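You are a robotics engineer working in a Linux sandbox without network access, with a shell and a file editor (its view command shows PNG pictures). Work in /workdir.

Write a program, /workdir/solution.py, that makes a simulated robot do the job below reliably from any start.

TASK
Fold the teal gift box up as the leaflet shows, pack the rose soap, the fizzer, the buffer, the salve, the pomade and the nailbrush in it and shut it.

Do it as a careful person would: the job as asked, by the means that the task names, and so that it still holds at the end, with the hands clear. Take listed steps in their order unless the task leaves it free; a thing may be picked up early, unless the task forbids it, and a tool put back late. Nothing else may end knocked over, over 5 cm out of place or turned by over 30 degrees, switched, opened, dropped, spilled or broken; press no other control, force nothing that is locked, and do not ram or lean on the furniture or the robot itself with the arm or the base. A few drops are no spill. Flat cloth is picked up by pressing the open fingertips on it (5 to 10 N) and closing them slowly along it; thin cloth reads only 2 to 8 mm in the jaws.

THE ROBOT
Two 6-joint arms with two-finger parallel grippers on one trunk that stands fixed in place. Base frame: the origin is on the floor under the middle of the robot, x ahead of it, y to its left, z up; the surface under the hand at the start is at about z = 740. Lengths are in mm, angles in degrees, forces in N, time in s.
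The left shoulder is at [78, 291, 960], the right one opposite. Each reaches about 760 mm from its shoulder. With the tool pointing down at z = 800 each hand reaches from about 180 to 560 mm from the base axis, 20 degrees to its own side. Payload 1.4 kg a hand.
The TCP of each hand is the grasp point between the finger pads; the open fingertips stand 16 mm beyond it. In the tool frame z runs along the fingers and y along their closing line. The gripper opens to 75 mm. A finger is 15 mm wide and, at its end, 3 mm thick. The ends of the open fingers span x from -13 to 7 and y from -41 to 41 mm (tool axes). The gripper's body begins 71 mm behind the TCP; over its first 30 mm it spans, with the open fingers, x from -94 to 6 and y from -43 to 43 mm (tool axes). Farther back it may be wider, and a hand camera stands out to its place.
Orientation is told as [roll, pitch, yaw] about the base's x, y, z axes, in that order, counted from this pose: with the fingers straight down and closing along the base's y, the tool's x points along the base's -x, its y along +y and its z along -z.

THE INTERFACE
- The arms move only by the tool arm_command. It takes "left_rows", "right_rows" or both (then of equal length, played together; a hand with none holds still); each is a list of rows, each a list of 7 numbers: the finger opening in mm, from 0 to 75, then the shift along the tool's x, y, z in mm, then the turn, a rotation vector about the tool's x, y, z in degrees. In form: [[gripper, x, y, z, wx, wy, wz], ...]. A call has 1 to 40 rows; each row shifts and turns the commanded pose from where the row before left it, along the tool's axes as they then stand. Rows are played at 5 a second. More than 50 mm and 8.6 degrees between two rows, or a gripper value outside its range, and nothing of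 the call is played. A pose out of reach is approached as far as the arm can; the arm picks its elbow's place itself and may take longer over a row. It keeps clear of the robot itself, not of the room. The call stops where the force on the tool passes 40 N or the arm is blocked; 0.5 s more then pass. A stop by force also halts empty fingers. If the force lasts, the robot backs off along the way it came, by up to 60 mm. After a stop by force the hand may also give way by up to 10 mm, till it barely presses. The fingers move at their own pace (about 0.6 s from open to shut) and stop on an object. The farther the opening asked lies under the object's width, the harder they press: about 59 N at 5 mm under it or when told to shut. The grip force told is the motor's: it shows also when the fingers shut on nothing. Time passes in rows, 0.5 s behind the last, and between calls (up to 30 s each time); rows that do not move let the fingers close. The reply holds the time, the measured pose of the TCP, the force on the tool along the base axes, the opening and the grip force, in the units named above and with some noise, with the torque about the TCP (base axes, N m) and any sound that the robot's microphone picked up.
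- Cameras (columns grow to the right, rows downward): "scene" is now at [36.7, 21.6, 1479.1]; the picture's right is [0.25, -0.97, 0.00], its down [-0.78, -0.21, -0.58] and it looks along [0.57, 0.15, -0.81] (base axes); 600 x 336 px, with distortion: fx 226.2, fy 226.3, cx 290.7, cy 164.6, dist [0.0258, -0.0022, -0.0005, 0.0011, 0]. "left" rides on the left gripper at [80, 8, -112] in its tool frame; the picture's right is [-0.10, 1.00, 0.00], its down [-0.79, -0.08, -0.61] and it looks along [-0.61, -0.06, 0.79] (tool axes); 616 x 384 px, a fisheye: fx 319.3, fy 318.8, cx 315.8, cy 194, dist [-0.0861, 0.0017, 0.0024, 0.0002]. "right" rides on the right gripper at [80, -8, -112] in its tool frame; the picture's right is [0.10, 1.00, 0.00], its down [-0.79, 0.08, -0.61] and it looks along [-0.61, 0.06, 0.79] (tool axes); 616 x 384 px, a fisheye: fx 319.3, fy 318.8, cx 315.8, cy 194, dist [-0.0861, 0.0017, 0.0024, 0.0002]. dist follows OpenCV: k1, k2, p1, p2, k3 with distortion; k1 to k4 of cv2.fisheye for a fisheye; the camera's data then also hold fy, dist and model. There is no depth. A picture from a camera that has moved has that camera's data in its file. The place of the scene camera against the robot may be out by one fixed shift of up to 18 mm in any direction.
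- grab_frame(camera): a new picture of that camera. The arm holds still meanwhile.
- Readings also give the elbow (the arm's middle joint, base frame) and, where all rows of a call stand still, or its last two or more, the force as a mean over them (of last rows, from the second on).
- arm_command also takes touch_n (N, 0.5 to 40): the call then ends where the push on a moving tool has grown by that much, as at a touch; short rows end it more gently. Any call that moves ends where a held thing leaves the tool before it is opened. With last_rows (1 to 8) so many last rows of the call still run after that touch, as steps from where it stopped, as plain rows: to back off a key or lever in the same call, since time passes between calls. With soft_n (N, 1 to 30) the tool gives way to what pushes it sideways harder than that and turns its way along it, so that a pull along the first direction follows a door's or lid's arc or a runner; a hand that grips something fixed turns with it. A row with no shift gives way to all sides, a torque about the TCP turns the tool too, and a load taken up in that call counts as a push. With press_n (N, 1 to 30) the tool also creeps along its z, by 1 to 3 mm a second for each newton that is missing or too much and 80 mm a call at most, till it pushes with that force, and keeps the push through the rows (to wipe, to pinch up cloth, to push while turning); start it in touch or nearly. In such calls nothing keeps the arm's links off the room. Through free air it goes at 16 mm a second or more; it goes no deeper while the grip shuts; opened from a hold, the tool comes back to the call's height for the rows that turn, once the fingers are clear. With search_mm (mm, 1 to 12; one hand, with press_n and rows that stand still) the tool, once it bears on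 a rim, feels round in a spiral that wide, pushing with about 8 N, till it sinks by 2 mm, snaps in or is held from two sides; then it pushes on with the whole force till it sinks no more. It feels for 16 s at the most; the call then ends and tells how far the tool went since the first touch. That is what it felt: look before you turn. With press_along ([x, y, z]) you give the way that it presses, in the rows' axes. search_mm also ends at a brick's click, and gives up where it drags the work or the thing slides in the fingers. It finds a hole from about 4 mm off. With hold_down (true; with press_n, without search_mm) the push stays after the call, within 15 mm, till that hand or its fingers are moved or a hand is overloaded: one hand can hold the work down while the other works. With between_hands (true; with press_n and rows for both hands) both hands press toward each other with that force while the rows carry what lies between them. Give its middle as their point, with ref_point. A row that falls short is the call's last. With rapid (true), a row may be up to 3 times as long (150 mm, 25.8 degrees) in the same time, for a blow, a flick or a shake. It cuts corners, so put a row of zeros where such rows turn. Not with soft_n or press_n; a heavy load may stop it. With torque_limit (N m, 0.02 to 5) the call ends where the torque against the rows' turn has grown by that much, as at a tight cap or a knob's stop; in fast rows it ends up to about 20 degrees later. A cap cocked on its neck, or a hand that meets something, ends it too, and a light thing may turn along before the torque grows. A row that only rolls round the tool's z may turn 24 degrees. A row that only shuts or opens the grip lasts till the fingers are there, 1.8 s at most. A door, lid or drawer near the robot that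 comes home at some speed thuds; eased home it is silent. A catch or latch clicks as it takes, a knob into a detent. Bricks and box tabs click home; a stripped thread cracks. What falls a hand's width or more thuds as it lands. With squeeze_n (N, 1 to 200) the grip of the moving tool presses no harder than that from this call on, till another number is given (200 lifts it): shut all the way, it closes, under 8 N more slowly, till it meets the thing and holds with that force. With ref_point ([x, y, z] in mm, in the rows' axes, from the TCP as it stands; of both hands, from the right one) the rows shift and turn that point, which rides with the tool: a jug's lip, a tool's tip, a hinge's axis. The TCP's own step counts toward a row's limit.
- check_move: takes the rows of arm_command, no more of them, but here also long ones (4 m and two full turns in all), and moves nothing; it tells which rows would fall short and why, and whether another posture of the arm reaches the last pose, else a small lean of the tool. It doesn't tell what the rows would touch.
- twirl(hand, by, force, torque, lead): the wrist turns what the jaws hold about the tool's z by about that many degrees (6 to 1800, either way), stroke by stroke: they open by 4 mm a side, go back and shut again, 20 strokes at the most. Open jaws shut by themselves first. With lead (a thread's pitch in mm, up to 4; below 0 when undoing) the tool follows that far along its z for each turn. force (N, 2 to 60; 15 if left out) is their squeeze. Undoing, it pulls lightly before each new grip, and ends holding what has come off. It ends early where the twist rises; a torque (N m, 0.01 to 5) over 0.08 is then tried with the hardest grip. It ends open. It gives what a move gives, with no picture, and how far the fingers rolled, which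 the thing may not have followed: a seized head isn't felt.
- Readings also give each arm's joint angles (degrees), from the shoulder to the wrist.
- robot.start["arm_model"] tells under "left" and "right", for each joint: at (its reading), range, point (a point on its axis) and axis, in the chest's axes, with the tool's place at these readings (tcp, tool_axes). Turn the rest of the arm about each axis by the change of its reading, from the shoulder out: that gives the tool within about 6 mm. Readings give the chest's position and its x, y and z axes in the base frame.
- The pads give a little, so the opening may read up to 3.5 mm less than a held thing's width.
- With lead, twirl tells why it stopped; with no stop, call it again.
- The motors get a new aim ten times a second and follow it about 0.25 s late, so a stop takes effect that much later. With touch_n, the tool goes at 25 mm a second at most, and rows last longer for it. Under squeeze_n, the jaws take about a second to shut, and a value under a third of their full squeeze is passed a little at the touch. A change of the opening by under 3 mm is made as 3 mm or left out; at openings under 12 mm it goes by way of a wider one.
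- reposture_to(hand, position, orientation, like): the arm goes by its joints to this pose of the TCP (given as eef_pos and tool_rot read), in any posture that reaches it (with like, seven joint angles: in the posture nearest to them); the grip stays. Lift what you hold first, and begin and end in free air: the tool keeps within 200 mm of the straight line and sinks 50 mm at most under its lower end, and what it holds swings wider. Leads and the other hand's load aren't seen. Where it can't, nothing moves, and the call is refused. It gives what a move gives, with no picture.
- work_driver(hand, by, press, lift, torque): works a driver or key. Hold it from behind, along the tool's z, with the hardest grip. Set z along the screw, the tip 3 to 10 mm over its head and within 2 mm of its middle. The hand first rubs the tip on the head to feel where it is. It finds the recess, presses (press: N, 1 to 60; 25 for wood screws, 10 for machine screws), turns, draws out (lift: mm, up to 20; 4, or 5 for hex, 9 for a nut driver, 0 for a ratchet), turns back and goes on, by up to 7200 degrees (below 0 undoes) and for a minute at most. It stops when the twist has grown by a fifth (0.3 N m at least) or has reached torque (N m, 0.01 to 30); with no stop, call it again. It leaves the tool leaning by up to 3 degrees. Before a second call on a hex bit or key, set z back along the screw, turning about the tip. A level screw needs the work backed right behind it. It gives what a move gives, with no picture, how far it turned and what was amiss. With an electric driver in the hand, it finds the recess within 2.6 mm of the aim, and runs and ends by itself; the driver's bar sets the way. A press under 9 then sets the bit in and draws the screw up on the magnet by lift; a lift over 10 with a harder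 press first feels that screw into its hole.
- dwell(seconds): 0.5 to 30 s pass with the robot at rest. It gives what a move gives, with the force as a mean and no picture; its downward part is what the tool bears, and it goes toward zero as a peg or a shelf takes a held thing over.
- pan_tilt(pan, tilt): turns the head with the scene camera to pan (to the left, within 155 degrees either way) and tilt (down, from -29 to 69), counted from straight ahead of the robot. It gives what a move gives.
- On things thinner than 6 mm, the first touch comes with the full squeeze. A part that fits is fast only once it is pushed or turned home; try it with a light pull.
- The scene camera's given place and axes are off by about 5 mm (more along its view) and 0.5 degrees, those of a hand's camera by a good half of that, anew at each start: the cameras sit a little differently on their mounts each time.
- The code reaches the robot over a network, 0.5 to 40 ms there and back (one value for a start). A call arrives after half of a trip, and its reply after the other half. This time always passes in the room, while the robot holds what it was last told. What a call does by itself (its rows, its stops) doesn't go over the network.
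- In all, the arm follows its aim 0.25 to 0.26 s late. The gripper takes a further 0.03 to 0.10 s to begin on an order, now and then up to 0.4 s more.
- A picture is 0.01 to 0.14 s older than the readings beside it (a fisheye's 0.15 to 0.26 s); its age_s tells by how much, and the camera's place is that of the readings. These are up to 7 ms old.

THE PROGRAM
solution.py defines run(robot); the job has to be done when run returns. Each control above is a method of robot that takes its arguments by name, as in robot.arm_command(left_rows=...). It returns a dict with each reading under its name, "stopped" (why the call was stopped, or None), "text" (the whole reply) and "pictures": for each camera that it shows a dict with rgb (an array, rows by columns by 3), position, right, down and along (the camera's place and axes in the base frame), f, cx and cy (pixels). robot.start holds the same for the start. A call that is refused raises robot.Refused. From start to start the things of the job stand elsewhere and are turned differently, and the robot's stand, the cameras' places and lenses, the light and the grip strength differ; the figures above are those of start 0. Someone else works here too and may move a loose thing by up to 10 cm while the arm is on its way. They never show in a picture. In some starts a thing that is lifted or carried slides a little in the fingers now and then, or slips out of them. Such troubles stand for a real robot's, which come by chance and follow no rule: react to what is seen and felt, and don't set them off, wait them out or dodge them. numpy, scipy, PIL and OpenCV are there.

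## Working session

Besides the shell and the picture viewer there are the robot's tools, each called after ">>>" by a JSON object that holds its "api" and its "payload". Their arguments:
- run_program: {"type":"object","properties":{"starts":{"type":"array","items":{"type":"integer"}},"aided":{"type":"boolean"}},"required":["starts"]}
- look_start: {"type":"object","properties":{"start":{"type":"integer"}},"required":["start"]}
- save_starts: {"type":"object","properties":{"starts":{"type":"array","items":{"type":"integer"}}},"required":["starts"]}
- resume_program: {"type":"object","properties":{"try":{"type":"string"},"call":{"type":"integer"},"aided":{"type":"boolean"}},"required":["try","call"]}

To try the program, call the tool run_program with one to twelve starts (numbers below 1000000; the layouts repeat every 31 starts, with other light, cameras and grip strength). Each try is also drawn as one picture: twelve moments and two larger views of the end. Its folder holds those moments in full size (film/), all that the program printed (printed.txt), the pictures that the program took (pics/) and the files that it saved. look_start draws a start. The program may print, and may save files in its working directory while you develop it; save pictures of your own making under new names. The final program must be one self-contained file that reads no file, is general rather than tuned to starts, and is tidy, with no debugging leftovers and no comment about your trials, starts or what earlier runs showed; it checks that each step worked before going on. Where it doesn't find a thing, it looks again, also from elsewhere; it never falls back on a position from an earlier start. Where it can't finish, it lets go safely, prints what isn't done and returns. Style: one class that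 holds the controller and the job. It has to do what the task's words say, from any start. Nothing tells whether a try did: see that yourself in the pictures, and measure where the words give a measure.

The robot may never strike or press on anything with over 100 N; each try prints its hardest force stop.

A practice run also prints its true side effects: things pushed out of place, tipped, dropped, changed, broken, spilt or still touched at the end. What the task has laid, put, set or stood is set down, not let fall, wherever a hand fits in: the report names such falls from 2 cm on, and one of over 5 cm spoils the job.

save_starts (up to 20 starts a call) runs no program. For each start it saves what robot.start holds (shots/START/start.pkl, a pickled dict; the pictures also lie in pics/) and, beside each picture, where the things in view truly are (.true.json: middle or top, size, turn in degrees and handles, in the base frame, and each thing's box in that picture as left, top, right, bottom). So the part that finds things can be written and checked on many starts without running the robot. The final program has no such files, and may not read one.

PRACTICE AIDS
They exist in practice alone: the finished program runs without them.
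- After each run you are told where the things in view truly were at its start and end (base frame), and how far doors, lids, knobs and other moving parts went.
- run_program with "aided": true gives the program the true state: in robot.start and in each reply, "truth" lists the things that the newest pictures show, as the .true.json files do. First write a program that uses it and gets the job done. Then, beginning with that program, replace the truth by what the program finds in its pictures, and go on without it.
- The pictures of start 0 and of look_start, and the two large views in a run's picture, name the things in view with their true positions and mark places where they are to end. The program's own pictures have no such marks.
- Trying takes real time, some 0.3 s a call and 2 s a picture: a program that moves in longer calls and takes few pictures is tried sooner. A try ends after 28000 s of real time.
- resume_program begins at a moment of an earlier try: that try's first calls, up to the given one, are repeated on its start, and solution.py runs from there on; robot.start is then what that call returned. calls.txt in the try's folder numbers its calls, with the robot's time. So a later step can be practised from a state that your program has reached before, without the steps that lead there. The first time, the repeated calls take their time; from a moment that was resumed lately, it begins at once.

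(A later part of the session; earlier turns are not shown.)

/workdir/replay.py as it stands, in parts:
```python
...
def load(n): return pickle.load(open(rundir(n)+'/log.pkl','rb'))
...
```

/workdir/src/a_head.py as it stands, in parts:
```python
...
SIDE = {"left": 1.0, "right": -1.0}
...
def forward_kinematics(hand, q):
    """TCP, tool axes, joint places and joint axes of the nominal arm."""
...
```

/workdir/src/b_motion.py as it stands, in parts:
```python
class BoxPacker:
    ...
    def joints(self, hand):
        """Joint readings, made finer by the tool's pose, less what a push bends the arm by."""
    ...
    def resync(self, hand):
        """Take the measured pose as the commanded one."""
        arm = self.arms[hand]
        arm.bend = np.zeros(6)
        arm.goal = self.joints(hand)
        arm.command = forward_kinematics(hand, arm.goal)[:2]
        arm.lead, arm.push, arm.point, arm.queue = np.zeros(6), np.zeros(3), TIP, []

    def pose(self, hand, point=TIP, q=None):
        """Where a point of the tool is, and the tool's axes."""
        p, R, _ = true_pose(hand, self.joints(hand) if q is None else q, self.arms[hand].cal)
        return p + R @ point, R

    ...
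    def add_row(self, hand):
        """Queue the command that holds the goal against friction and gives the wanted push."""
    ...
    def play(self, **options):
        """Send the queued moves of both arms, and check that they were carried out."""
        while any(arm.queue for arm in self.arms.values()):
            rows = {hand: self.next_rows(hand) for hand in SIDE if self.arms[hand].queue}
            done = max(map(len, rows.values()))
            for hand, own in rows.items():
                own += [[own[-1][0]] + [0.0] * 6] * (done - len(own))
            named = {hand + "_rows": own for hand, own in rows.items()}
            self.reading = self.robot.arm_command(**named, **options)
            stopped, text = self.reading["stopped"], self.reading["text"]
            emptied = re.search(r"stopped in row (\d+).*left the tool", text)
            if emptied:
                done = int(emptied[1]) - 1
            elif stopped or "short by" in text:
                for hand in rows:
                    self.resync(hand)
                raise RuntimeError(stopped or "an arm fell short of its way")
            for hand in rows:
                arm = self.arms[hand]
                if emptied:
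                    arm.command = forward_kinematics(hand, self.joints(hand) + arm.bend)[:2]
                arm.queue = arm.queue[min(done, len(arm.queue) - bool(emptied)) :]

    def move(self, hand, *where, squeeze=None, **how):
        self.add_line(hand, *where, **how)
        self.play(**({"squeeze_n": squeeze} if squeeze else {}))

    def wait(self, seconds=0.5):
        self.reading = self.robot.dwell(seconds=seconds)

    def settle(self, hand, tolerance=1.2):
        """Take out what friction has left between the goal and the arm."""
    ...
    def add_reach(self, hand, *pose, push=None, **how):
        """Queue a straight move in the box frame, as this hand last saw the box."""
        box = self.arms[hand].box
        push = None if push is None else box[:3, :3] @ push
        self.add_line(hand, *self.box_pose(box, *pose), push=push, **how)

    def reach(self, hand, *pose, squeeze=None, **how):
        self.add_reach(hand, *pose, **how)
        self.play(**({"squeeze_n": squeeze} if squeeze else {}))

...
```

```bash
cd /workdir && cat src/d_fold.py && cat src/z_dev.py && cat build.py
```

```text
    # ----------------------------------------------------------------- folding

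    def slant(self, hand, *spots):
        """Finger and camera directions, in the box frame, for work at some spots.

        The tool leans toward its shoulder, no more than it must.
        """
        out = place(self.box, np.mean(spots, 0)) - [60.0, 300.0 * SIDE[hand], 0.0]
        out = self.box[:3, :3].T @ unit(out * [1, 1, 0])
        slants = [(out * sin(lean) - EZ * cos(lean), -out) for lean in range(0, 45, 4)]
        spots = [spot + z * EZ for spot in spots for z in (0, 70)]
        return max(slants, key=lambda s: min(18, *(self.margin(hand, spot, *s) for spot in spots)))

    def hold(self, hand, spot, force, slant=None):
        """Press the box to the table with a fingertip."""
        spot = np.array([*spot, CARD])
        slant = slant or self.slant(hand, spot)
        self.hover(hand, spot + 75 * EZ, *slant, opening=0.0)
        self.look(hand)
        self.add_reach(hand, spot + 5 * EZ, *slant, step=10.0)
        self.reach(hand, spot, *slant, push=-force * EZ, step=2.0)

    def withdraw(self, *hands):
        for hand in hands:
            self.lift(hand)
        self.park(*hands)

    def slide_blank(self, x, y):
        """Slide the blank square to the robot, with a fingertip of each hand pressed on it."""
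        spots = {self.front_hand: np.array([0.0, -40, CARD]), self.lid_hand: np.array([0.0, 190, CARD])}
        mirror = SIDE[self.lid_hand]
        goal = frame(np.diag([1.0, mirror, 1.0]), [x, y * mirror, TABLE])
        for _ in range(6):
            self.find_box()
            start = self.box
            ways = {hand: place(goal, spot) - place(start, spot) for hand, spot in spots.items()}
            far = max(np.linalg.norm(way) for way in ways.values())
            if far < 12:
                return
            slants = {}
            for hand, spot in spots.items():
                slants[hand] = self.slant(hand, spot, spot + 1.2 * ways[hand] @ start[:3, :3])
                self.hover(hand, spot + 70 * EZ, *slants[hand], opening=0.0)
            for hand, spot in spots.items():
                self.look(hand)
                self.reach(hand, spot + 4 * EZ, *slants[hand], step=10.0)
            for hand, spot in spots.items():
                self.add_reach(hand, spot, *slants[hand], push=-7 * EZ, step=1.6)
            self.play()
            twist = turn_vector(goal[:3, :3] @ start[:3, :3].T)
            for hand, spot in spots.items():
                first = self.pose(hand, q=self.arms[hand].goal)[0] - place(start, spot)
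                pull = 4 * ways[hand] / max(np.linalg.norm(ways[hand]), 15)
                self.add_line(hand, push=pull * 0.99 - 7 * EZ)
                for t in np.linspace(0, 1.15 + 7 / far, int(far / 8) + 3)[1:]:
                    box = frame(turn(twist * t) @ start[:3, :3], (start + (goal - start) * t)[:3, 3])
                    self.add_line(hand, place(box, spot) + first)
            self.play()
            for hand in spots:
                self.add_line(hand, self.pose(hand)[0] + 3 * EZ, push=np.zeros(3))
            self.play()
            for hand in spots:
                self.lift(hand)
            self.box = goal
        raise RuntimeError("the blank does not slide into place")

    @staticmethod
    def pinch_pose(plan, roll, gap, height=0.0, back=None):
        """One fingertip stands back from a crease; the other is rolled up about it."""
        outward, tilt = plan.panel.outward, plan.twist * max(roll - 10, 0)
        across = outward * cos(roll) + EZ * sin(roll)
        along = (outward * sin(roll) - EZ * cos(roll)) * cos(tilt) + plan.side * sin(tilt)
        height += CARD / 2 + 2 * sin(roll) + 4 * abs(sin(tilt))
        anchor = plan.spot - (back or plan.back) * outward + height * EZ
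        return anchor, along, plan.side, -across * gap / 2

    @staticmethod
    def pinch_gap(plan, roll, angle):
        """The opening at which such a pinch holds its panel at an angle."""
        ahead = angle - roll
        if ahead < 90:
            return plan.back * cos(roll) + plan.panel.length * cos(ahead) + CARD / 2 * sin(ahead)
        return (CARD / 2 + plan.back * sin(angle) + CARD * cos(angle)) / sin(ahead)

    def plan_pinch(self, hand, name, goal, liked=EZ):
        """The pinch, among places along a crease, in which the hand can roll farthest."""
        panel, angle = PANELS[name], max(self.angles[name], 0.0)
        tangent = np.cross(EZ, panel.outward)
        plans = []
        for shift, side, twist in product(range(-36, 37, 18), (tangent, -tangent), (0, -0.5, 0.5)):
            for roll in range(58 if angle < LOW else 46, 9, -4):
                plan = SimpleNamespace(panel=panel, angle=angle, side=side, twist=twist, roll=roll)
                plan.spot = panel.crease + shift * tangent
                plan.back, plan.goal = 5.0, roll + angle
                if angle >= LOW:
                    back = (panel.length - 12) * sin(goal - roll) / sin(roll)
                    plan.back, plan.goal = min(back, 48.0, 68 - panel.length * cos(angle)), goal
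                poses = [ABOVE, (-6, 70, 8), (10, 70, 15), (roll, 70)]
                poses.append((roll, self.pinch_gap(plan, roll, plan.goal)))
                worst = min(self.margin(hand, *self.pinch_pose(plan, *pose)) for pose in poses)
                if worst > 2:
                    plan.merit = roll + 0.1 * min(worst, 20) + 5 * side @ liked
                    plan.merit -= 0.02 * abs(shift) + 6 * abs(twist)
                    plans.append(plan)
                    break
        if not plans:
            raise RuntimeError(f"the {name} is out of reach")
        return max(plans, key=lambda plan: plan.merit)

    def pinch(self, hand, plan, dip):
        """Pin the card at a crease with one finger and fold the panel up with the other.

        dip is how much lower than the pinning fingertip the other one is set.
        Gives the angle that the panel was folded to.
        """
        pose, gap_at = partial(self.pinch_pose, plan), partial(self.pinch_gap, plan)
        width = gap_at(0, plan.angle)
        gap, level = min(75.0, width + 10), -np.degrees(dip / width)
        above = 8 + plan.panel.length * sin(plan.angle)
        self.add_reach(hand, *pose(level, gap, above), opening=gap, step=10.0)
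        self.reach(hand, *pose(level, gap, 7), step=10.0)
        self.settle(hand, 2.5)
        self.add_reach(hand, *pose(level, gap), push=-4.0 * EZ, step=1.2)
        self.reach(hand, *pose(level, gap), push=-20.0 * EZ, step=6.0)
        roll = (self.pry if plan.angle < LOW else self.bend_over)(hand, plan, level)
        held = self.opening(hand)
        for gap in np.linspace(held, 70, 6)[1:]:
            self.add_reach(hand, *pose(roll, gap), opening=gap, push=-5.0 * EZ * (gap < 70))
        self.add_reach(hand, *pose(max(roll - 10, 10), 70, 15))
        self.reach(hand, *pose(*ABOVE), opening=75.0)
        if plan.angle < 15 and held < width - 20:
            return 0.0
        return min(np.arange(roll, 180.0), key=lambda angle: abs(gap_at(roll, angle) - held - 4))

    def pry(self, hand, plan, level):
        """Take a low panel between its crease and its edge, and roll it up."""
        pose = partial(self.pinch_pose, plan)
        plan.back = 0.0
        width = self.pinch_gap(plan, 0, plan.angle)
        self.reach(hand, *pose(level, width - 2), opening=width - 20, squeeze=24.0)
        self.wait()
        for roll in np.minimum([2, 15, 30, 45, 60], plan.roll):
            self.reach(hand, *pose(roll, self.opening(hand) + 2), step=5.0, squeeze=15.0)
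            lost = plan.angle < 15 and self.opening(hand) < width - 15
            if roll == plan.roll or lost:
                return roll

    def bend_over(self, hand, plan, level):
        """Close the fingers while rolling, so that the outer one pushes a raised panel over."""
        closing = 8.0
        for roll in np.minimum([level, 3, 8, 14, 21, 28, 35, 42] + [50] * 6, plan.roll):
            gap = self.opening(hand)
            angle = max(plan.goal - 1.2 * (plan.roll - roll), roll + 60)
            asked = max(gap - closing - 10, self.pinch_gap(plan, roll, angle) - 4)
            pose = self.pinch_pose(plan, roll, max(gap - closing, asked) + 2)
            self.reach(hand, *pose, opening=asked, push=-20.0 * EZ, step=4.0, squeeze=13.0)
            closing = np.clip(gap - self.opening(hand), 0, 8)
            if roll == plan.roll and closing < 1:
                break
        return roll

    def fold(self, hand, name, rest, limit):
        """Fold a panel over, at most to limit, until it stays near the angle rest."""
        side, misses = EZ, 0
        for _ in range(12):
            angle = self.angles[name]
            goal = min(limit if angle > 50 else 125, 18 + rest / self.set_share)
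            plan = self.plan_pinch(hand, name, goal, side)
            if side @ plan.side < 0.5:
                side = plan.side
                self.hover(hand, *self.pinch_pose(plan, *ABOVE), opening=75.0)
                self.look(hand, name)
                continue
            reached = self.pinch(hand, plan, CARD + 1 + misses % 3 if angle < 8 else 1.5)
            self.angles[name] = max(angle, (reached - 18) * self.set_share)
            self.look(hand, name)
            if reached > goal - 6 and angle >= LOW:
                self.set_share = float(np.clip(self.angles[name] / (goal - 18), 0.5, 0.9))
            misses += self.angles[name] < angle + 3
            if self.angles[name] > rest - 4 or goal == limit < reached + 8:
                break
        if self.angles[name] < rest - 20:
            raise RuntimeError(f"the {name} does not stay up")

    def fold_side_walls(self):
        for name, x in (("far wall", 375), ("near wall", 410)):
            self.slide_blank(x, -40)
            self.fold(self.front_hand, name, 88, 138)
        self.park(self.front_hand)

    def fold_wings(self):
        self.slide_blank(400, -105)
        for name in ("far wing", "near wing"):
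            self.fold(self.lid_hand, name, 93, 170)
        self.fold(self.lid_hand, "flap", 100, 172)
        self.park(self.lid_hand)

    def ear_pose(self, name, angle, height=0.0):
        """The fingers stand astride an ear, which is turned to an angle."""
        panel = PANELS[name]
        wall = (self.angles[panel.parent] + 86) / 2
        T = panel_frames(np.eye(4), {**self.angles, name: angle, panel.parent: wall})[name]
        way = np.sign(panel.crease[0])
        side = way * (panel.outward * cos(max(angle, 20)) - way * EX * sin(max(angle, 20)))
        top = place(T, [144 * way, *panel.crease[1:]] + 38 * panel.outward)
        return top + height * EZ, -EZ, side, 19 * EZ - 6 * side

    def fold_ear(self, hand, name):
        """Turn an ear in between the nearly shut fingers, which spares the wall that bears it."""
        pose = partial(self.ear_pose, name)
        self.hover(hand, *pose(30, 40), opening=60.0)
        self.look(hand, name)
        for goal in (145, 150, 155):
            angle = max(self.angles[name], 8.0)
            if angle > 62:
                return
            self.reach(hand, *pose(angle, 25), opening=60.0)
            self.settle(hand, 3.0)
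            self.reach(hand, *pose(angle), step=8.0)
            self.settle(hand, 2.0)
            self.move(hand, opening=5.0)
            for now in np.linspace(angle, goal, 16):
                self.add_reach(hand, *pose(now))
            self.play()
            for now in np.linspace(goal, 75, 8):
                self.add_reach(hand, *pose(now))
            self.move(hand, opening=30.0)
            self.reach(hand, *pose(75, 45), opening=50.0, step=8.0)
            self.angles[name] = 72.0
            self.look(hand, name)
        raise RuntimeError(f"the {name} does not stay in")

    def fold_ears(self):
        self.slide_blank(375, -10)
        for end, hand, y in (("front", self.front_hand, 200), ("back", self.lid_hand, -160)):
            self.hold(OTHER[hand], (0, y), 12.0)
            for side in ("far", "near"):
                self.fold_ear(hand, f"{side} {end} ear")
            self.withdraw(*SIDE)

    def steps(self):
        return [self.calibrate, self.fold_side_walls, self.fold_ears]



import pickle, os, sys, time, traceback
np.set_printoptions(precision=1, suppress=True, linewidth=200)
TRUE = {'left side':'near wall','right side':'far wall','wall top':'rim','lid flap':'flap','left lid wing':'near wing','right lid wing':'far wing'}
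QUIET=False
class Spy:
    def __init__(s, r, n): s.r=r; s.start=r.start; s.Refused=r.Refused; s.n=n; s.log=[]; s.seen={}; s.new={}
    def __getattr__(s, k):
        def f(**a):
            o=getattr(s.r,k)(**a); s.n+=1; s.log.append((s.n,k,a,o))
            ex=[l for l in o['text'].split('\n') if not l.startswith(('time','left_','right_','chest','head','left joints','right joints'))]
            if k=='arm_command' and 'left the tool' in o['text']: print('L',end='')
            elif k=='arm_command' and [l for l in ex if not l.startswith('stops so far')]: print('  !!',s.n,' | '.join(ex)[:260])
            for t in o.get('truth',[]):
                n=t['name'][14:]; n=TRUE.get(n,n).replace('left','near').replace('right','far')
                if 'now' in t and abs(s.seen.get(n,0)-t['now'])>1.4: s.seen[n]=t['now']; s.new[n]='%.0f'%t['now']
                if t['name']=='teal gift box':
                    b=np.array([*t['centre'][:2],t['yaw'],t['tilt']])
                    if abs(b-s.seen.get('box',0)).max()>1.5: s.seen['box']=b; s.new['box']='%g,%g,y%g,t%g'%tuple(b)
            return o
        return f
    def news(s):
        o=' '.join(f'{k}={v}' for k,v in s.new.items()); s.new={}; return o
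class Dev(BoxPacker):
    def play(s, **o):
        hs=[h for h,a in s.arms.items() if a.queue]
        try: super().play(**o)
        finally:
            f=sys._getframe(1)
            while f.f_code.co_name in('move','reach','hover','lift','settle'): f=f.f_back
            for h in hs:
                a=s.arms[h]
                if not QUIET and a.box is not None and f.f_code.co_name not in('park','calibrate_arm','slide_blank'):
                    B=a.box[:3,:3].T; r=lambda v:' '.join('%.0f'%x for x in v)
                    if 'roll' in f.f_locals and f.f_code.co_name in('bend_over','pry'):
                        e=B@(s.pose(h,a.point)[0]-s.pose(h,a.point,a.goal)[0]); (f.f_locals['roll']>20 and 'reached' not in f.f_locals) and print('[%.0f g%.0f f%.0f %s]'%(f.f_locals['roll'],s.opening(h),s.reading[h+'_finger_force'],' '.join(v for k,v in s.robot.new.items() if k!='box')),end=''); s.robot.new={k:v for k,v in s.robot.new.items() if k=='box'}; continue
                    if f.f_code.co_name in('pinch','pry','bend_over','fold'): continue
                    print(' .',s.robot.n,f.f_code.co_name+('%.0f'%f.f_locals['now'] if 'now' in f.f_locals else ''),h[0],'at',r(s.in_box(h)),'e',r(B@(s.pose(h,a.point)[0]-s.pose(h,a.point,a.goal)[0])),'F',r(B@s.reading[h+'_force']),'g%.0f/%.0f f%.0f'%(s.opening(h),a.opening,s.reading[h+'_finger_force']),s.robot.news())
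    def look(s,h,*c):
        s.fit=None; keep(s,str(s.robot.n))
        try: return super().look(h,*c)
        finally:
            f=s.fit
            if f and (not QUIET or QUIET==1.5): print(' look',s.robot.n,h[0],'q%.2f'%f.quality,*['%s~%.0f'%(n,f.angles[n])+'(%.0f)'%s.robot.seen.get(n,0) for n in c],s.robot.news())
    def find_box(s,*a):
        super().find_box(*a); print(' found',s.robot.n,s.box[:3,3],'yaw%.1f'%np.degrees(np.arctan2(s.box[1,0],s.box[0,0])),s.robot.news())
    def calibrate_arm(s,h):
        ok=super().calibrate_arm(h); print(' cal',h,ok,(len(s.misfit)-21)//6,'%.2f'%np.mean(s.misfit**2),s.arms[h].cal); return ok
marks={}
def keep(d,name): marks[name]=pickle.dumps({**{k:v for k,v in d.__dict__.items() if k not in('robot','fit','misfit')},'n':d.robot.n})
def restore(d,st):
    for h,a in st.pop('arms',{}).items(): d.arms[h].__dict__.update(a.__dict__)
    d.__dict__.update(st)
def run(robot):
    st=pickle.loads(STATE) if STATE else {'n':0}
    spy=Spy(robot,st.pop('n')); d=Dev(spy); restore(d,st)
    try:
        for name in STEPS or [f.__name__ for f in d.steps()]:
            print('==',name,'from call',spy.n,'t=%.0f'%d.reading['time'])
            keep(d,name)
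            (d.attempt(getattr(d,name)) if hasattr(d,'attempt') and RETRY else getattr(d,name)()) if hasattr(d,name) else globals()[name](d)
        keep(d,'end'); print('== end',spy.n)
    except Exception as e:
        print('FAILED',spy.n,repr(e),[(f.name,f.lineno) for f in traceback.extract_tb(e.__traceback__)[1:]])
    print('last',{k:(round(v) if k!='box' else v) for k,v in spy.seen.items()})
    if 'mock' not in vars(type(robot)): pickle.dump(marks,open('marks.pkl','wb')); pickle.dump((robot.start,spy.log),open('log.pkl','wb'))
"""build.py [rundir:mark|-] [steps,comma] [extra.py]  -> dev solution.py"""
import sys,glob,pickle,os
a=sys.argv[1:]+[None]*3
src=''.join(open(f).read() for f in sorted(glob.glob('src/[a-x]*.py')))+open('src/z_dev.py').read()
st=None
if a[0] and a[0]!='-':
    d,m=a[0].split(':'); d=glob.glob(f'runs/{d}*')[0]; st=pickle.load(open(d+'/marks.pkl','rb'))[m]; print('resume',os.path.basename(d),'call',pickle.loads(st)['n'])
src+=f"\nRETRY={bool(os.environ.get('RETRY'))}\nSTEPS={a[1].split(',') if a[1] and a[1]!='-' else None}\n"+(open(a[2]).read() if a[2] else '')+f"\nSTATE={st!r}\n"
open('solution.py','w').write(src)
```

```bash
cd /workdir && cut -c1-220 runs/043_start31/printed.txt | head -70; ls runs/043_start31 runs/043_start31/film; cat mock.py; cat lib.py; cat fl.py; cat mont.py
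```

```text
== fold_ears from call 297 t=594
 found 301 [386.4 -38.2 740. ] yaw-2.3 box=385,-31,y-2,t0
 look 305 r q0.91 far wall=74 near wall=80
 look 308 l q0.91 
 found 318 [373.6  -2.3 740. ] yaw0.1 box=373,4,y0,t0
 . 319 hold l at -1 201 77 e -0 1 -1 F 4 0 1 g0/0 f46 
 look 321 l q0.98 
 . 322 hold l at -2 202 5 e -2 2 2 F 2 1 15 g0/0 f45 
 . 323 fold_ear r at 87 -114 71 e 4 2 -2 F 3 1 1 g60/60 f0 
 look 325 r q0.99 far front ear~-2(0) 
 . 326 fold_ear r at 101 -115 73 e 2 1 -1 F -9 -5 2 g60/60 f0 
 . 327 fold_ear r at 102 -115 49 e 3 1 -0 F -0 1 2 g60/60 f0 
 . 328 fold_ear r at 96 -118 44 e -3 -2 -5 F -2 -1 0 g60/60 f0 
 . 329 fold_ear r at 100 -114 52 e 1 1 3 F -2 -1 -0 g60/60 f0 
 . 330 fold_ear r at 101 -114 54 e 2 1 4 F 4 2 -1 g60/60 f0 
 . 331 fold_ear r at 99 -115 55 e -0 1 6 F -4 -2 -1 g6/5 f1 box=376,4,y1,t0 far front ear=13
 . 333 fold_ear145 r at 82 -43 49 e -1 4 -3 F 3 1 1 g6/5 f4 box=378,3,y1,t0 far front ear=144 far wall=82 lid=2 back wall=-2
L . 335 fold_ear75 r at 68 -84 61 e -0 4 6 F -1 0 -0 g30/30 f0 far front ear=76 far wall=76 box=376,8,y1,t0 lid=0 back wall=-0
 . 336 fold_ear75 r at 66 -87 97 e -3 1 -2 F -5 -3 -1 g50/50 f0 
 look 338 r q0.84 far front ear~76(76) 
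 . 339 fold_ear r at -84 -110 90 e -1 1 -1 F 3 1 -1 g60/60 f0 
 look 341 r q0.71 near front ear~0(0) 
 . 342 fold_ear r at -98 -115 74 e -1 1 0 F 4 2 -0 g60/60 f0 
 . 343 fold_ear r at -99 -115 48 e -2 0 -1 F -0 -0 0 g60/60 f0 
 . 344 fold_ear r at -96 -116 48 e 1 -1 -1 F -1 1 -3 g60/60 f0 
 . 345 fold_ear r at -90 -113 52 e 8 3 2 F 0 1 -0 g6/5 f1 box=374,10,y3,t0 near front ear=12 near wall=87
 . 347 fold_ear145 r at -80 -49 49 e 1 -2 -2 F 1 -0 2 g5/5 f1 box=345,35,y18,t0 near front ear=123 far back ear=-2 near wall=90
 . 348 fold_ear75 r at -67 -89 52 e -1 -1 -1 F 2 3 -1 g30/30 f0 near front ear=59 near wall=81
 . 349 fold_ear75 r at -66 -88 98 e -0 -1 -0 F -0 1 -3 g50/50 f0 
 look 351 r q0.85 near front ear~59(59) 
 . 352 fold_ear75 r at -72 -98 76 e -1 -1 -2 F -0 -0 2 g60/60 f0 
 . 353 fold_ear75 r at -72 -98 52 e -2 -1 -1 F 0 0 2 g60/60 f0 
 . 354 fold_ear75 r at -72 -98 49 e -2 -1 -3 F 0 -1 -0 g60/60 f0 
 . 355 fold_ear75 r at -72 -98 53 e -1 -0 0 F 3 -1 -2 g60/60 f0 
 . 356 fold_ear75 r at -70 -98 54 e 0 0 2 F -1 -1 -1 g45/5 f0 
 . 357 fold_ear150 r at -82 -47 51 e 2 -2 -0 F 3 0 -1 g5/5 f0 box=342,31,y19,t0 near front ear=143 near wall=85
 . 358 fold_ear75 r at -66 -89 52 e 0 -1 -1 F 2 3 -2 g30/30 f0 box=340,33,y18,t0 near front ear=77 near wall=80
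 . 359 fold_ear75 r at -66 -90 97 e 0 -2 -1 F -1 0 -3 g50/50 f0 
 look 361 r q0.69 near front ear~77(77) 
 . 362 withdraw l at 4 200 101 e 4 -0 26 F -2 0 -3 g0/0 f45 
 . 363 withdraw r at -57 -89 97 e 0 -2 -0 F -1 -1 -3 g50/50 f0 
 . 365 hold r at 8 -160 96 e 2 -1 -1 F -8 -1 -1 g0/0 f8 far wall=71
 look 367 r q0.91 
 . 368 hold r at -2 -162 4 e -1 -2 1 F -1 -1 15 g0/0 f8 
 . 369 fold_ear l at 87 117 98 e 3 0 25 F 1 -1 2 g60/60 f0 
 look 371 l q0.98 far back ear~-1(-2) 
 . 372 fold_ear l at 103 117 102 e 3 1 28 F -2 1 2 g60/60 f0 
 . 373 fold_ear l at 94 123 78 e -6 7 4 F 1 -0 1 g60/60 f0 
 . 374 fold_ear l at 107 111 85 e 6 -4 11 F -5 4 0 g60/60 f0 
 . 375 fold_ear l at 100 116 80 e 0 0 6 F 3 -1 1 g60/60 f0 
 . 376 fold_ear l at 98 118 59 e -3 2 10 F 0 1 1 g60/60 f0 
 . 377 fold_ear l at 96 120 56 e -5 4 7 F -0 1 2 g60/60 f0 
 . 378 fold_ear l at 106 111 60 e 5 -4 11 F -4 3 -0 g60/60 f0 
 . 379 fold_ear l at 102 115 56 e 1 -0 7 F -1 -1 2 g60/60 f0 
L . 381 fold_ear l at 94 115 32 e -7 -1 -17 F -1 1 3 g5/5 f1 far back ear=14 box=346,34,y19,t0
 . 383 fold_ear145 l at 76 51 47 e -8 4 -5 F -2 2 0 g5/5 f0 box=353,23,y27,t1 far back ear=133 inner wall=2 front wall=-2 far wall=80
 . 384 fold_ear75 l at 67 88 55 e -3 0 -0 F 0 1 -1 g30/30 f0 box=354,21,y27,t0 far back ear=68 far wall=76
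 . 385 fold_ear75 l at 69 87 100 e -1 -0 -1 F -1 -0 -2 g50/50 f0 
 look 387 l q0.96 far back ear~67(68) 
FAILED 387 RuntimeError('the left hand cannot reach') [('fold_ears', 1047), ('fold_ear', 1020), ('hover', 617), ('add_swing', 580)]
last {'box': array([354.,  21.,  27.,   0.]), 'far wall': 76, 'near wall': 80, 'far front ear': 76, 'lid': 0, 'back wall': 0, 'near front ear': 77, 'far back ear': 68, 'inner wall': 2, 'front wall': -2}
runs/043_start31:
calls.txt
film
film.png
log.pkl
marks.pkl
pics
printed.txt
solution.py

runs/043_start31/film:
00_551s.png
01_583s.png
02_597s.png
03_597s.png
04_635s.png
05_637s.png
06_675s.png
07_715s.png
08_756s.png
09_756s.png
10_798s.png
11_799s.png
"""kinematic dry run of solution.py; vision is stubbed"""
import sys,io,contextlib,pickle,numpy as np
g={}; exec(compile(open('solution.py').read(),'solution.py','exec'),g); globals().update({k:v for k,v in g.items() if not k.startswith('__')})
import lib
ST=int(sys.argv[1]) if len(sys.argv)>1 else 31
JOINT_STIFFNESS[:]=1e9; JOINT_FRICTION[:]=0
R0=np.diag([-1.,1,-1]); D=[]; msgs=[]
class Mock:
    mock=True
    class Refused(Exception): pass
    def __init__(s):
        s.start=pickle.loads(STATE)['reading'] if STATE else lib.start(ST); s.L={**s.start,'text':'time','truth':[],'stopped':None}
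        s.T={h:(np.array(s.L[h+'_eef_pos']),lib.rpy(*s.L[h+'_tool_rot'])) for h in SIDE}; s.n=0
    def arm_command(s,left_rows=None,right_rows=None,**k):
        rows={h:r for h,r in (('left',left_rows),('right',right_rows)) if r}; w={}; d=D[0]; s.n+=1
        for i in range(len(left_rows or right_rows)):
            for h,r in rows.items():
                r=r[i]; assert np.linalg.norm(r[1:4])<50 and np.linalg.norm(r[4:])<8.6,r
                p,R=s.T[h]; p=p+R@r[1:4]; R=R@turn(r[4:]); s.T[h]=p,R; q=inverse_kinematics(h,p,R)
                s.L.update({h+'_eef_pos':list(p),h+'_tool_rot':list(lib.to_rpy(R)),h+'_joint angles':list(np.insert(q,2,0)),h+'_opening':r[0]})
                if joint_margin(q)<3: w[h+' q']=q.round()
            B={h:arm_spheres(h,inverse_kinematics(h,*s.T[h]),d.arms[h].cal,s.L[h+'_opening']) for h in SIDE}
            a,b=B['left'],B['right']; m=(np.linalg.norm(a[:,None,:3]-b[:,:3],axis=2)-a[:,3:]-b[:,3]).min()
            if m<20: w['hands']=round(min(w.get('hands',99),m))
            for h in rows:
                C=B[h]; z=(C[56:,2]-C[56:,3]).min()-740
                if z<22: w[h+' table']=round(min(z,w.get(h+' table',99)))
                C=C[:-6]; z=(np.hypot(np.maximum(C[:,0]-160-d.arms[h].cal[6],0),np.maximum(C[:,2]-893,0))-C[:,3]).min()
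                if z<15: w[h+' deck']=round(min(z,w.get(h+' deck',99)))
                fr=panel_frames(d.box,d.angles); T=np.array(list(fr.values()))[EDGES.owners]; Pp=np.einsum('nij,nj->ni',T[:,:3,:3],EDGES.points)+T[:,:3,3]
                Cc=B[h][16:]; dd=np.linalg.norm(Cc[:,None,:3]-Pp,axis=2)-Cc[:,3:]; z=dd.min()
                if z<6 and z<w.get(h+' box',(99,))[0]: i_,j_=np.unravel_index(dd.argmin(),dd.shape); w[h+' box']=(round(z),int(i_+16),list(PANELS)[EDGES.owners[j_]])
                z=(C[:,0]+C[:,3]).max()
                if z>620: w[h+' xmax']=round(max(z,w.get(h+' xmax',0)))
            s.L['time']+=.2
        if w:
            f=sys._getframe(); ln=[]
            while f:
                if f.f_code.co_filename=='solution.py' and f.f_code.co_name not in('f','play','run','move','reach'): ln.append(f'{f.f_code.co_name}:{f.f_lineno}'+(' '+f.f_locals['name'] if 'name' in f.f_locals else ''))
                f=f.f_back
            msgs.append(f'call {s.n} {w} {ln[:3]}')
        return dict(s.L)
    def dwell(s,**k): return dict(s.L)
    pan_tilt=dwell
def init(s,r):
    BoxPacker.__init__(s,r); D.append(s)
def add_row(s,h):
    if not hasattr(s,'synced'):
        s.synced=1
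        for k,a in s.arms.items(): m.T[k]=a.command=forward_kinematics(k,a.goal)[:2]
    BoxPacker.add_row(s,h)
def look(s,h,*c):
    s.arms[h].box=s.box; f=sys._getframe(1)
    if f.f_code.co_name=='fold' and 'reached' in f.f_locals: s.angles[c[0]]=.66*(f.f_locals['plan'].goal-14)
def find_box(s,yaws=()):
    s.park(*SIDE)
    if len(yaws)>20: o,y=lib.boxpose(lib.truth(ST)); s.box=frame(turn(y*EZ),o)
def cal(s,h):
    for q in s.viewpoints(h,12): s.add_swing(h,q); s.play()
    s.park(h); return True
Dev.__init__=init; Dev.look=look; Dev.find_box=find_box; Dev.calibrate_arm=cal; Dev.add_row=add_row
m=Mock(); out=io.StringIO()
with contextlib.redirect_stdout(out): run(m)
print('\n'.join([l for l in out.getvalue().split('\n') if l.startswith(('FAIL','#'))]+msgs[:int(os.environ.get('N',12))])); print('calls',m.n,'time',round(m.L['time']),'warnings',len(msgs))
import pickle,json,numpy as np,glob
def start(s): return pickle.load(open(f'/workdir/shots/{s}/start.pkl','rb'))
def truth(s):
    T={}
    for f in glob.glob(f'/workdir/shots/{s}/pics/*.true.json'):
        for t in json.load(open(f))['things']:
            t=dict(t); t.pop('box',None); T[t['name']]=t
    return T
exec(open('/workdir/dev/kin.py').read()); exec(open('/workdir/dev/cam.py').read())
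def boxpose(T):
    b=T['teal gift box']; c=np.array(b['centre'][:2]); 
    M={'lid flap':(0,303.7),'lid':(0,207.1),'left lid wing':(-110.8,210.5),'right lid wing':(110.8,210.5),'inner wall':(0,-161.6),'front wall':(0,-106.2),'back wall':(0,106.2),'wall top':(0,-134),'left side':(-121.1,0),'right side':(121.1,0),'left back ear':(-120.9,105.8),'right back ear':(120.9,105.8),'left front ear':(-120.9,-107.4),'right front ear':(120.9,-107.4)}
    A=[(0,0)];Bq=[c]
    for k,v in M.items():
        if 'teal gift box '+k in T: A.append(v);Bq.append(T['teal gift box '+k]['centre'][:2])
    A=np.array(A,float)@[1,1j];Bq=np.array(Bq,float)@[1,1j]
    z=((Bq-Bq.mean())*np.conj(A-A.mean())).sum()+1e3*np.exp(1j*np.radians(b['yaw'])); z/=abs(z); o=Bq.mean()-z*A.mean()
    return np.array([o.real,o.imag,740]),np.degrees(np.angle(z))
exec(open('/workdir/dev/model.py').read())
exec(open('/workdir/dev/cal.py').read())
import sys
from replay import *
st,log=load(sys.argv[1]); h=sys.argv[2]; a,b=int(sys.argv[3]),int(sys.argv[4])
for n,k,A,o in log:
    if a<=n<=b and k=='arm_command':
        print(n,len(A.get(h+'_rows',[])),'F',np.array(o[h+'_force']),'q',np.delete(o[h+'_joint angles'],2),'g',o[h+'_opening'],'f',o[h+'_finger_force'],[(t['name'][14:],t['now']) for t in o.get('truth',[]) if abs(t.get('now',0))>1 and len(sys.argv)>5 and sys.argv[5] in t['name']])
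import sys,cv2,numpy as np
# usage: mont.py out cols scale rot files...
out,cols,sc,rot=sys.argv[1],int(sys.argv[2]),float(sys.argv[3]),int(sys.argv[4])
ims=[]
for f in sys.argv[5:]:
    i=cv2.imread(f)
    if rot and 'scene' not in f and 'film' not in f: i=i[::-1,::-1].copy()
    i=cv2.resize(i,None,fx=sc,fy=sc,interpolation=cv2.INTER_CUBIC if sc>1 else cv2.INTER_AREA)
    cv2.putText(i,f.split('/')[-1][:-4],(3,14),0,.5,(0,255,255),1); ims.append(i)
H=max(i.shape[0] for i in ims);W=max(i.shape[1] for i in ims)
rows=(len(ims)+cols-1)//cols
o=np.zeros((rows*H,cols*W,3),np.uint8)
for k,i in enumerate(ims): o[k//cols*H:k//cols*H+i.shape[0],k%cols*W:k%cols*W+i.shape[1]]=i
cv2.imwrite(out,o)
```

View /workdir/runs/043_start31/film.png

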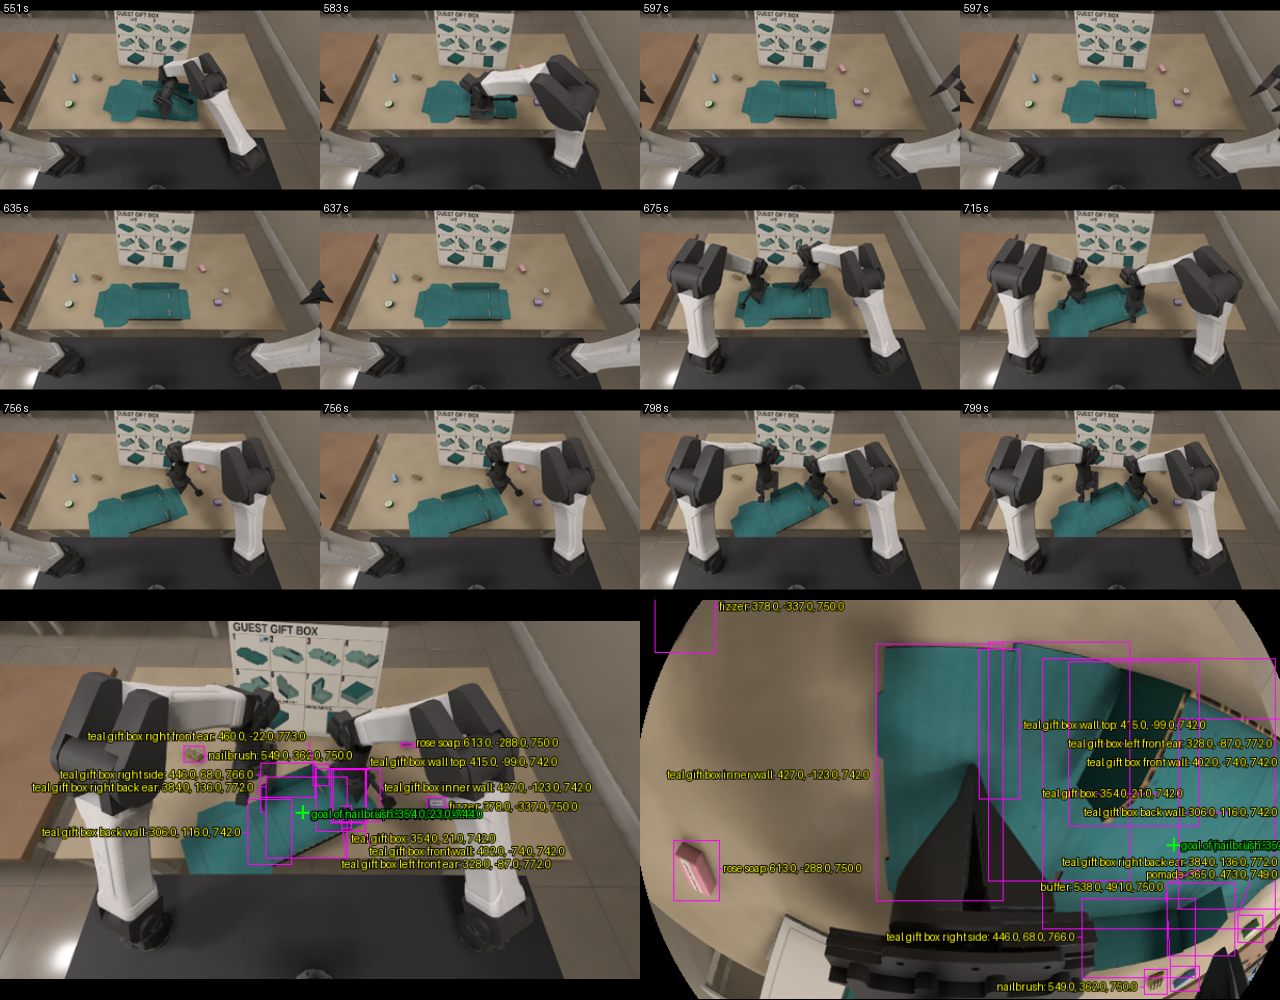

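```bash
cd /workdir && cat replay.py && python3 - <<'E'
from replay import *
st,log=load('043')
for n,k,A,o in log:
    if 319<=n<=364 and 'left_eef_pos' in o:
        print(n,k[:4],[x[0] for x in A if 'rows' in x],'L',np.array(o['left_eef_pos']),np.array(o['left_force']),'%.0f'%o['time'], o['stopped'])
E
```

```text
"""offline helpers on the real source: load(run) -> (start, log); Replay robot gives logged replies in order"""
import glob,pickle,sys
exec(''.join(open(f).read() for f in sorted(glob.glob('/workdir/src/[a-z]*.py'))))
STATE=None;STEPS=None;RETRY=False
def rundir(n): return glob.glob(f'/workdir/runs/{n}*')[0]
def load(n): return pickle.load(open(rundir(n)+'/log.pkl','rb'))
def mark(n,m): return pickle.loads(pickle.load(open(rundir(n)+'/marks.pkl','rb'))[m])
class Replay:
    mock=True
    class Refused(Exception): pass
    def __init__(s,n,at=0):
        s.start,s.log=load(n); s.i=0; s.seek(at)
    def seek(s,at): s.i=next((i for i,l in enumerate(s.log) if l[0]>at),0)
    def __getattr__(s,k):
        def f(**a):
            j=next(i for i in range(s.i,len(s.log)) if s.log[i][1]=='grab_frame')
            if k=='grab_frame': s.i=j+1; return s.log[j][3]
            return s.log[j-1][3]
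        return f
def view_at(d,r,call):
    r.seek(call-1); cam=r.log[r.i][2]['camera']; d.robot=r; return d.snap(cam)
def draw(view,box,angles,reach=3,sc=1.5):
    im=cv2.resize(np.uint8(view.rgb[...,::-1]),None,fx=sc,fy=sc,interpolation=cv2.INTER_CUBIC)
    P,A,O,F=outline(view,panel_frames(box,angles))
    if len(P):
        px,found=find_edges(view,P,A,F,reach)
        for a,b,f,fr in zip(project(view,P),px,found,F):
            cv2.circle(im,tuple(np.int32(np.round((a+.5)*sc-.5))),1,((0,255,0) if fr else (255,255,0)) if f and np.linalg.norm(a-b)<1.5 else ((0,0,255) if fr else (255,0,255)),-1)
    return im[::-1,::-1].copy() if view.camera!='scene' else im
def tile(ims,cols,out='/workdir/v/a.png'):
    H=max(i.shape[0] for i in ims);W=max(i.shape[1] for i in ims); o=np.zeros((-(-len(ims)//cols)*H,cols*W,3),np.uint8)
    for k,i in enumerate(ims): o[k//cols*H:k//cols*H+i.shape[0],k%cols*W:k%cols*W+i.shape[1]]=i
    cv2.imwrite(out,o)
319 arm_ ['l'] L [371.  207.9 832.6] [4.1 0.5 1.2] 643 None
320 dwel [] L [370.1 207.9 831.9] [0.5 0.2 2.1] 644 None
322 arm_ ['l'] L [369.7 207.1 758.6] [ 1.6  0.9 15.2] 649 None
323 arm_ ['r'] L [369.5 207.1 758.5] [ 0.4 -0.8 15.5] 656 None
324 dwel [] L [369.5 207.1 758.5] [ 1.5  0.1 15.3] 657 None
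326 arm_ ['r'] L [369.6 207.1 758.5] [ 1.1  0.2 15.3] 658 None
327 arm_ ['r'] L [369.5 207.1 758.5] [-0.2  0.5 15.4] 660 None
328 arm_ ['r'] L [369.6 207.1 758.5] [ 0.4  1.1 16.3] 660 None
329 arm_ ['r'] L [369.6 207.1 758.5] [ 0.1  0.7 15.8] 661 None
330 arm_ ['r'] L [369.6 207.1 758.5] [ 1.   0.8 15.7] 662 None
331 arm_ ['r'] L [370.3 206.8 758.4] [-0.1  1.6 16.5] 667 None
332 arm_ ['r'] L [370.8 206.5 758.4] [-0.2 -0.2 17.4] 675 None
333 arm_ ['r'] L [370.8 206.5 758.4] [ 0.1  0.6 15.9] 676 None
334 arm_ ['r'] L [369.1 207.3 759.6] [0.6 0.  0.8] 678 stopped in row 5 (right hand): the held thing left the tool; the commanded pose is now the measured one
335 arm_ ['r'] L [369.4 207.1 759.5] [-0.4  0.   0.6] 682 None
336 arm_ ['r'] L [369.4 207.1 759.5] [0.8 0.4 0.4] 684 None
337 dwel [] L [369.4 207.1 759.5] [0.2 0.1 0.1] 685 None
339 arm_ ['r'] L [369.4 207.1 759.5] [ 0.9 -0.1 -0.5] 690 None
340 dwel [] L [369.4 207.1 759.5] [0.3 0.7 0.7] 691 None
342 arm_ ['r'] L [369.4 207.1 759.5] [ 0.1 -0.4  0.3] 693 None
343 arm_ ['r'] L [369.4 207.1 759.5] [ 0.3  0.8 -0.1] 694 None
344 arm_ ['r'] L [369.4 207.1 759.5] [0.6 0.8 0.9] 695 None
345 arm_ ['r'] L [369.4 207.1 759.5] [-0.2  0.4  0.9] 700 None
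346 arm_ ['r'] L [369.5 207.3 759.5] [0.6 0.6 1.3] 708 None
347 arm_ ['r'] L [369.5 207.4 759.5] [ 0.5  0.7 -0.5] 709 None
348 arm_ ['r'] L [369.5 207.4 759.5] [ 0.2 -0.4  1. ] 715 None
349 arm_ ['r'] L [369.5 207.4 759.5] [ 0.7 -1.1  1. ] 716 None
350 dwel [] L [369.5 207.4 759.5] [0.1 0.1 1.6] 717 None
352 arm_ ['r'] L [369.5 207.4 759.5] [ 0.1  0.1 -0.4] 718 None
353 arm_ ['r'] L [369.5 207.4 759.5] [0.1 0.8 0.4] 720 None
354 arm_ ['r'] L [369.5 207.4 759.5] [0.4 0.2 0.7] 720 None
355 arm_ ['r'] L [369.5 207.4 759.5] [0.7 0.4 0.6] 721 None
356 arm_ ['r'] L [369.5 207.4 759.5] [-0.6 -0.5  0.7] 722 None
357 arm_ ['r'] L [368.5 206.8 760. ] [-0.7 -0.1  0. ] 730 None
358 arm_ ['r'] L [368.7 206.7 760. ] [0.8 0.9 0.1] 735 None
359 arm_ ['r'] L [368.7 206.7 760. ] [0.1 0.3 0.7] 737 None
360 dwel [] L [368.7 206.7 760. ] [-0.2  0.5  0.5] 738 None
362 arm_ ['l'] L [376.  205.9 856.9] [-1.9  0.4 -3.1] 740 None
363 arm_ ['r'] L [376.2 206.1 856.9] [-0.5  0.6 -2.7] 741 None
364 arm_ ['l', 'r'] L [ 261.8  503.4 1035.3] [ 1.5 -0.4 -0.8] 749 None
```

```bash
cd /workdir && python3 - <<'E'
import re
p='src/b_motion.py'; s=open(p).read()
old=s[s.index("            if emptied:\n                done"):s.index("    def move(self")]
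new='''            if emptied:
                done = int(emptied[1]) - 1
            elif stopped or "short by" in text:
                for hand in SIDE if stopped else rows:
                    self.resync(hand)
                raise RuntimeError(stopped or "an arm fell short of its way")
            for hand, arm in self.arms.items():
                arm.queue = arm.queue[done:]
                if emptied:
                    arm.command = forward_kinematics(hand, self.joints(hand) + arm.bend)[:2]
                    self.add_row(hand)

    def grip(self, hand, opening, squeeze=15.0):
        self.arms[hand].opening = float(np.clip(opening, 0, 75))
        self.add_row(hand)
        self.play(squeeze_n=squeeze)

'''
s=s.replace(old,new)
s=s.replace('''100.0)
        self.play()
''','''100.0)
        self.play()
        for hand in hands:
            if abs(self.joints(hand) - self.arms[hand].goal).max() > 1.5:
                self.resync(hand)
''')
open(p,'w').write(s)
p='src/d_fold.py'; s=open(p).read()
s=s.replace('''            self.move(hand, opening=5.0)
''','''            self.grip(hand, 5.0)
''').replace('''                self.add_reach(hand, *pose(now))
            self.move(hand, opening=30.0)
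''','''                self.add_reach(hand, *pose(now), opening=18.0)
''').replace('''            self.reach(hand, *pose(angle, 25), opening=60.0)
            self.settle(hand, 3.0)
            self.reach(hand, *pose(angle), step=8.0)
            self.settle(hand, 2.0)
''','''            self.add_reach(hand, *pose(angle, 25), opening=50.0)
            self.reach(hand, *pose(angle), step=8.0)
            self.settle(hand, 5.0)
''')
open(p,'w').write(s)
E
python3 build.py 042:fold_ears fold_ears && python3 mock.py
```

```text
resume 042_start31 call 297
call 16 {'right box': (4, 21, 'far front ear')} ['grip:553', 'fold_ear:1037 far front ear', 'fold_ears:1053']
call 17 {'right box': (4, 21, 'far front ear')} ['fold_ear:1040 far front ear', 'fold_ears:1053']
call 22 {'right box': (2, 19, 'near front ear')} ['grip:553', 'fold_ear:1037 near front ear', 'fold_ears:1053']
call 23 {'right box': (2, 19, 'near front ear')} ['fold_ear:1040 near front ear', 'fold_ears:1053']
call 25 {'right box': (6, 16, 'near wall')} ['fold_ear:1043 near front ear', 'fold_ears:1053']
call 33 {'left box': (4, 20, 'far back ear')} ['grip:553', 'fold_ear:1037 far back ear', 'fold_ears:1053']
call 34 {'left box': (4, 20, 'far back ear')} ['fold_ear:1040 far back ear', 'fold_ears:1053']
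call 39 {'left box': (3, 18, 'near back ear')} ['grip:553', 'fold_ear:1037 near back ear', 'fold_ears:1053']
call 40 {'left box': (3, 18, 'near back ear')} ['fold_ear:1040 near back ear', 'fold_ears:1053']
call 42 {'left box': (5, 17, 'near wall')} ['fold_ear:1043 near back ear', 'fold_ears:1053']
calls 45 time 749 warnings 10
```

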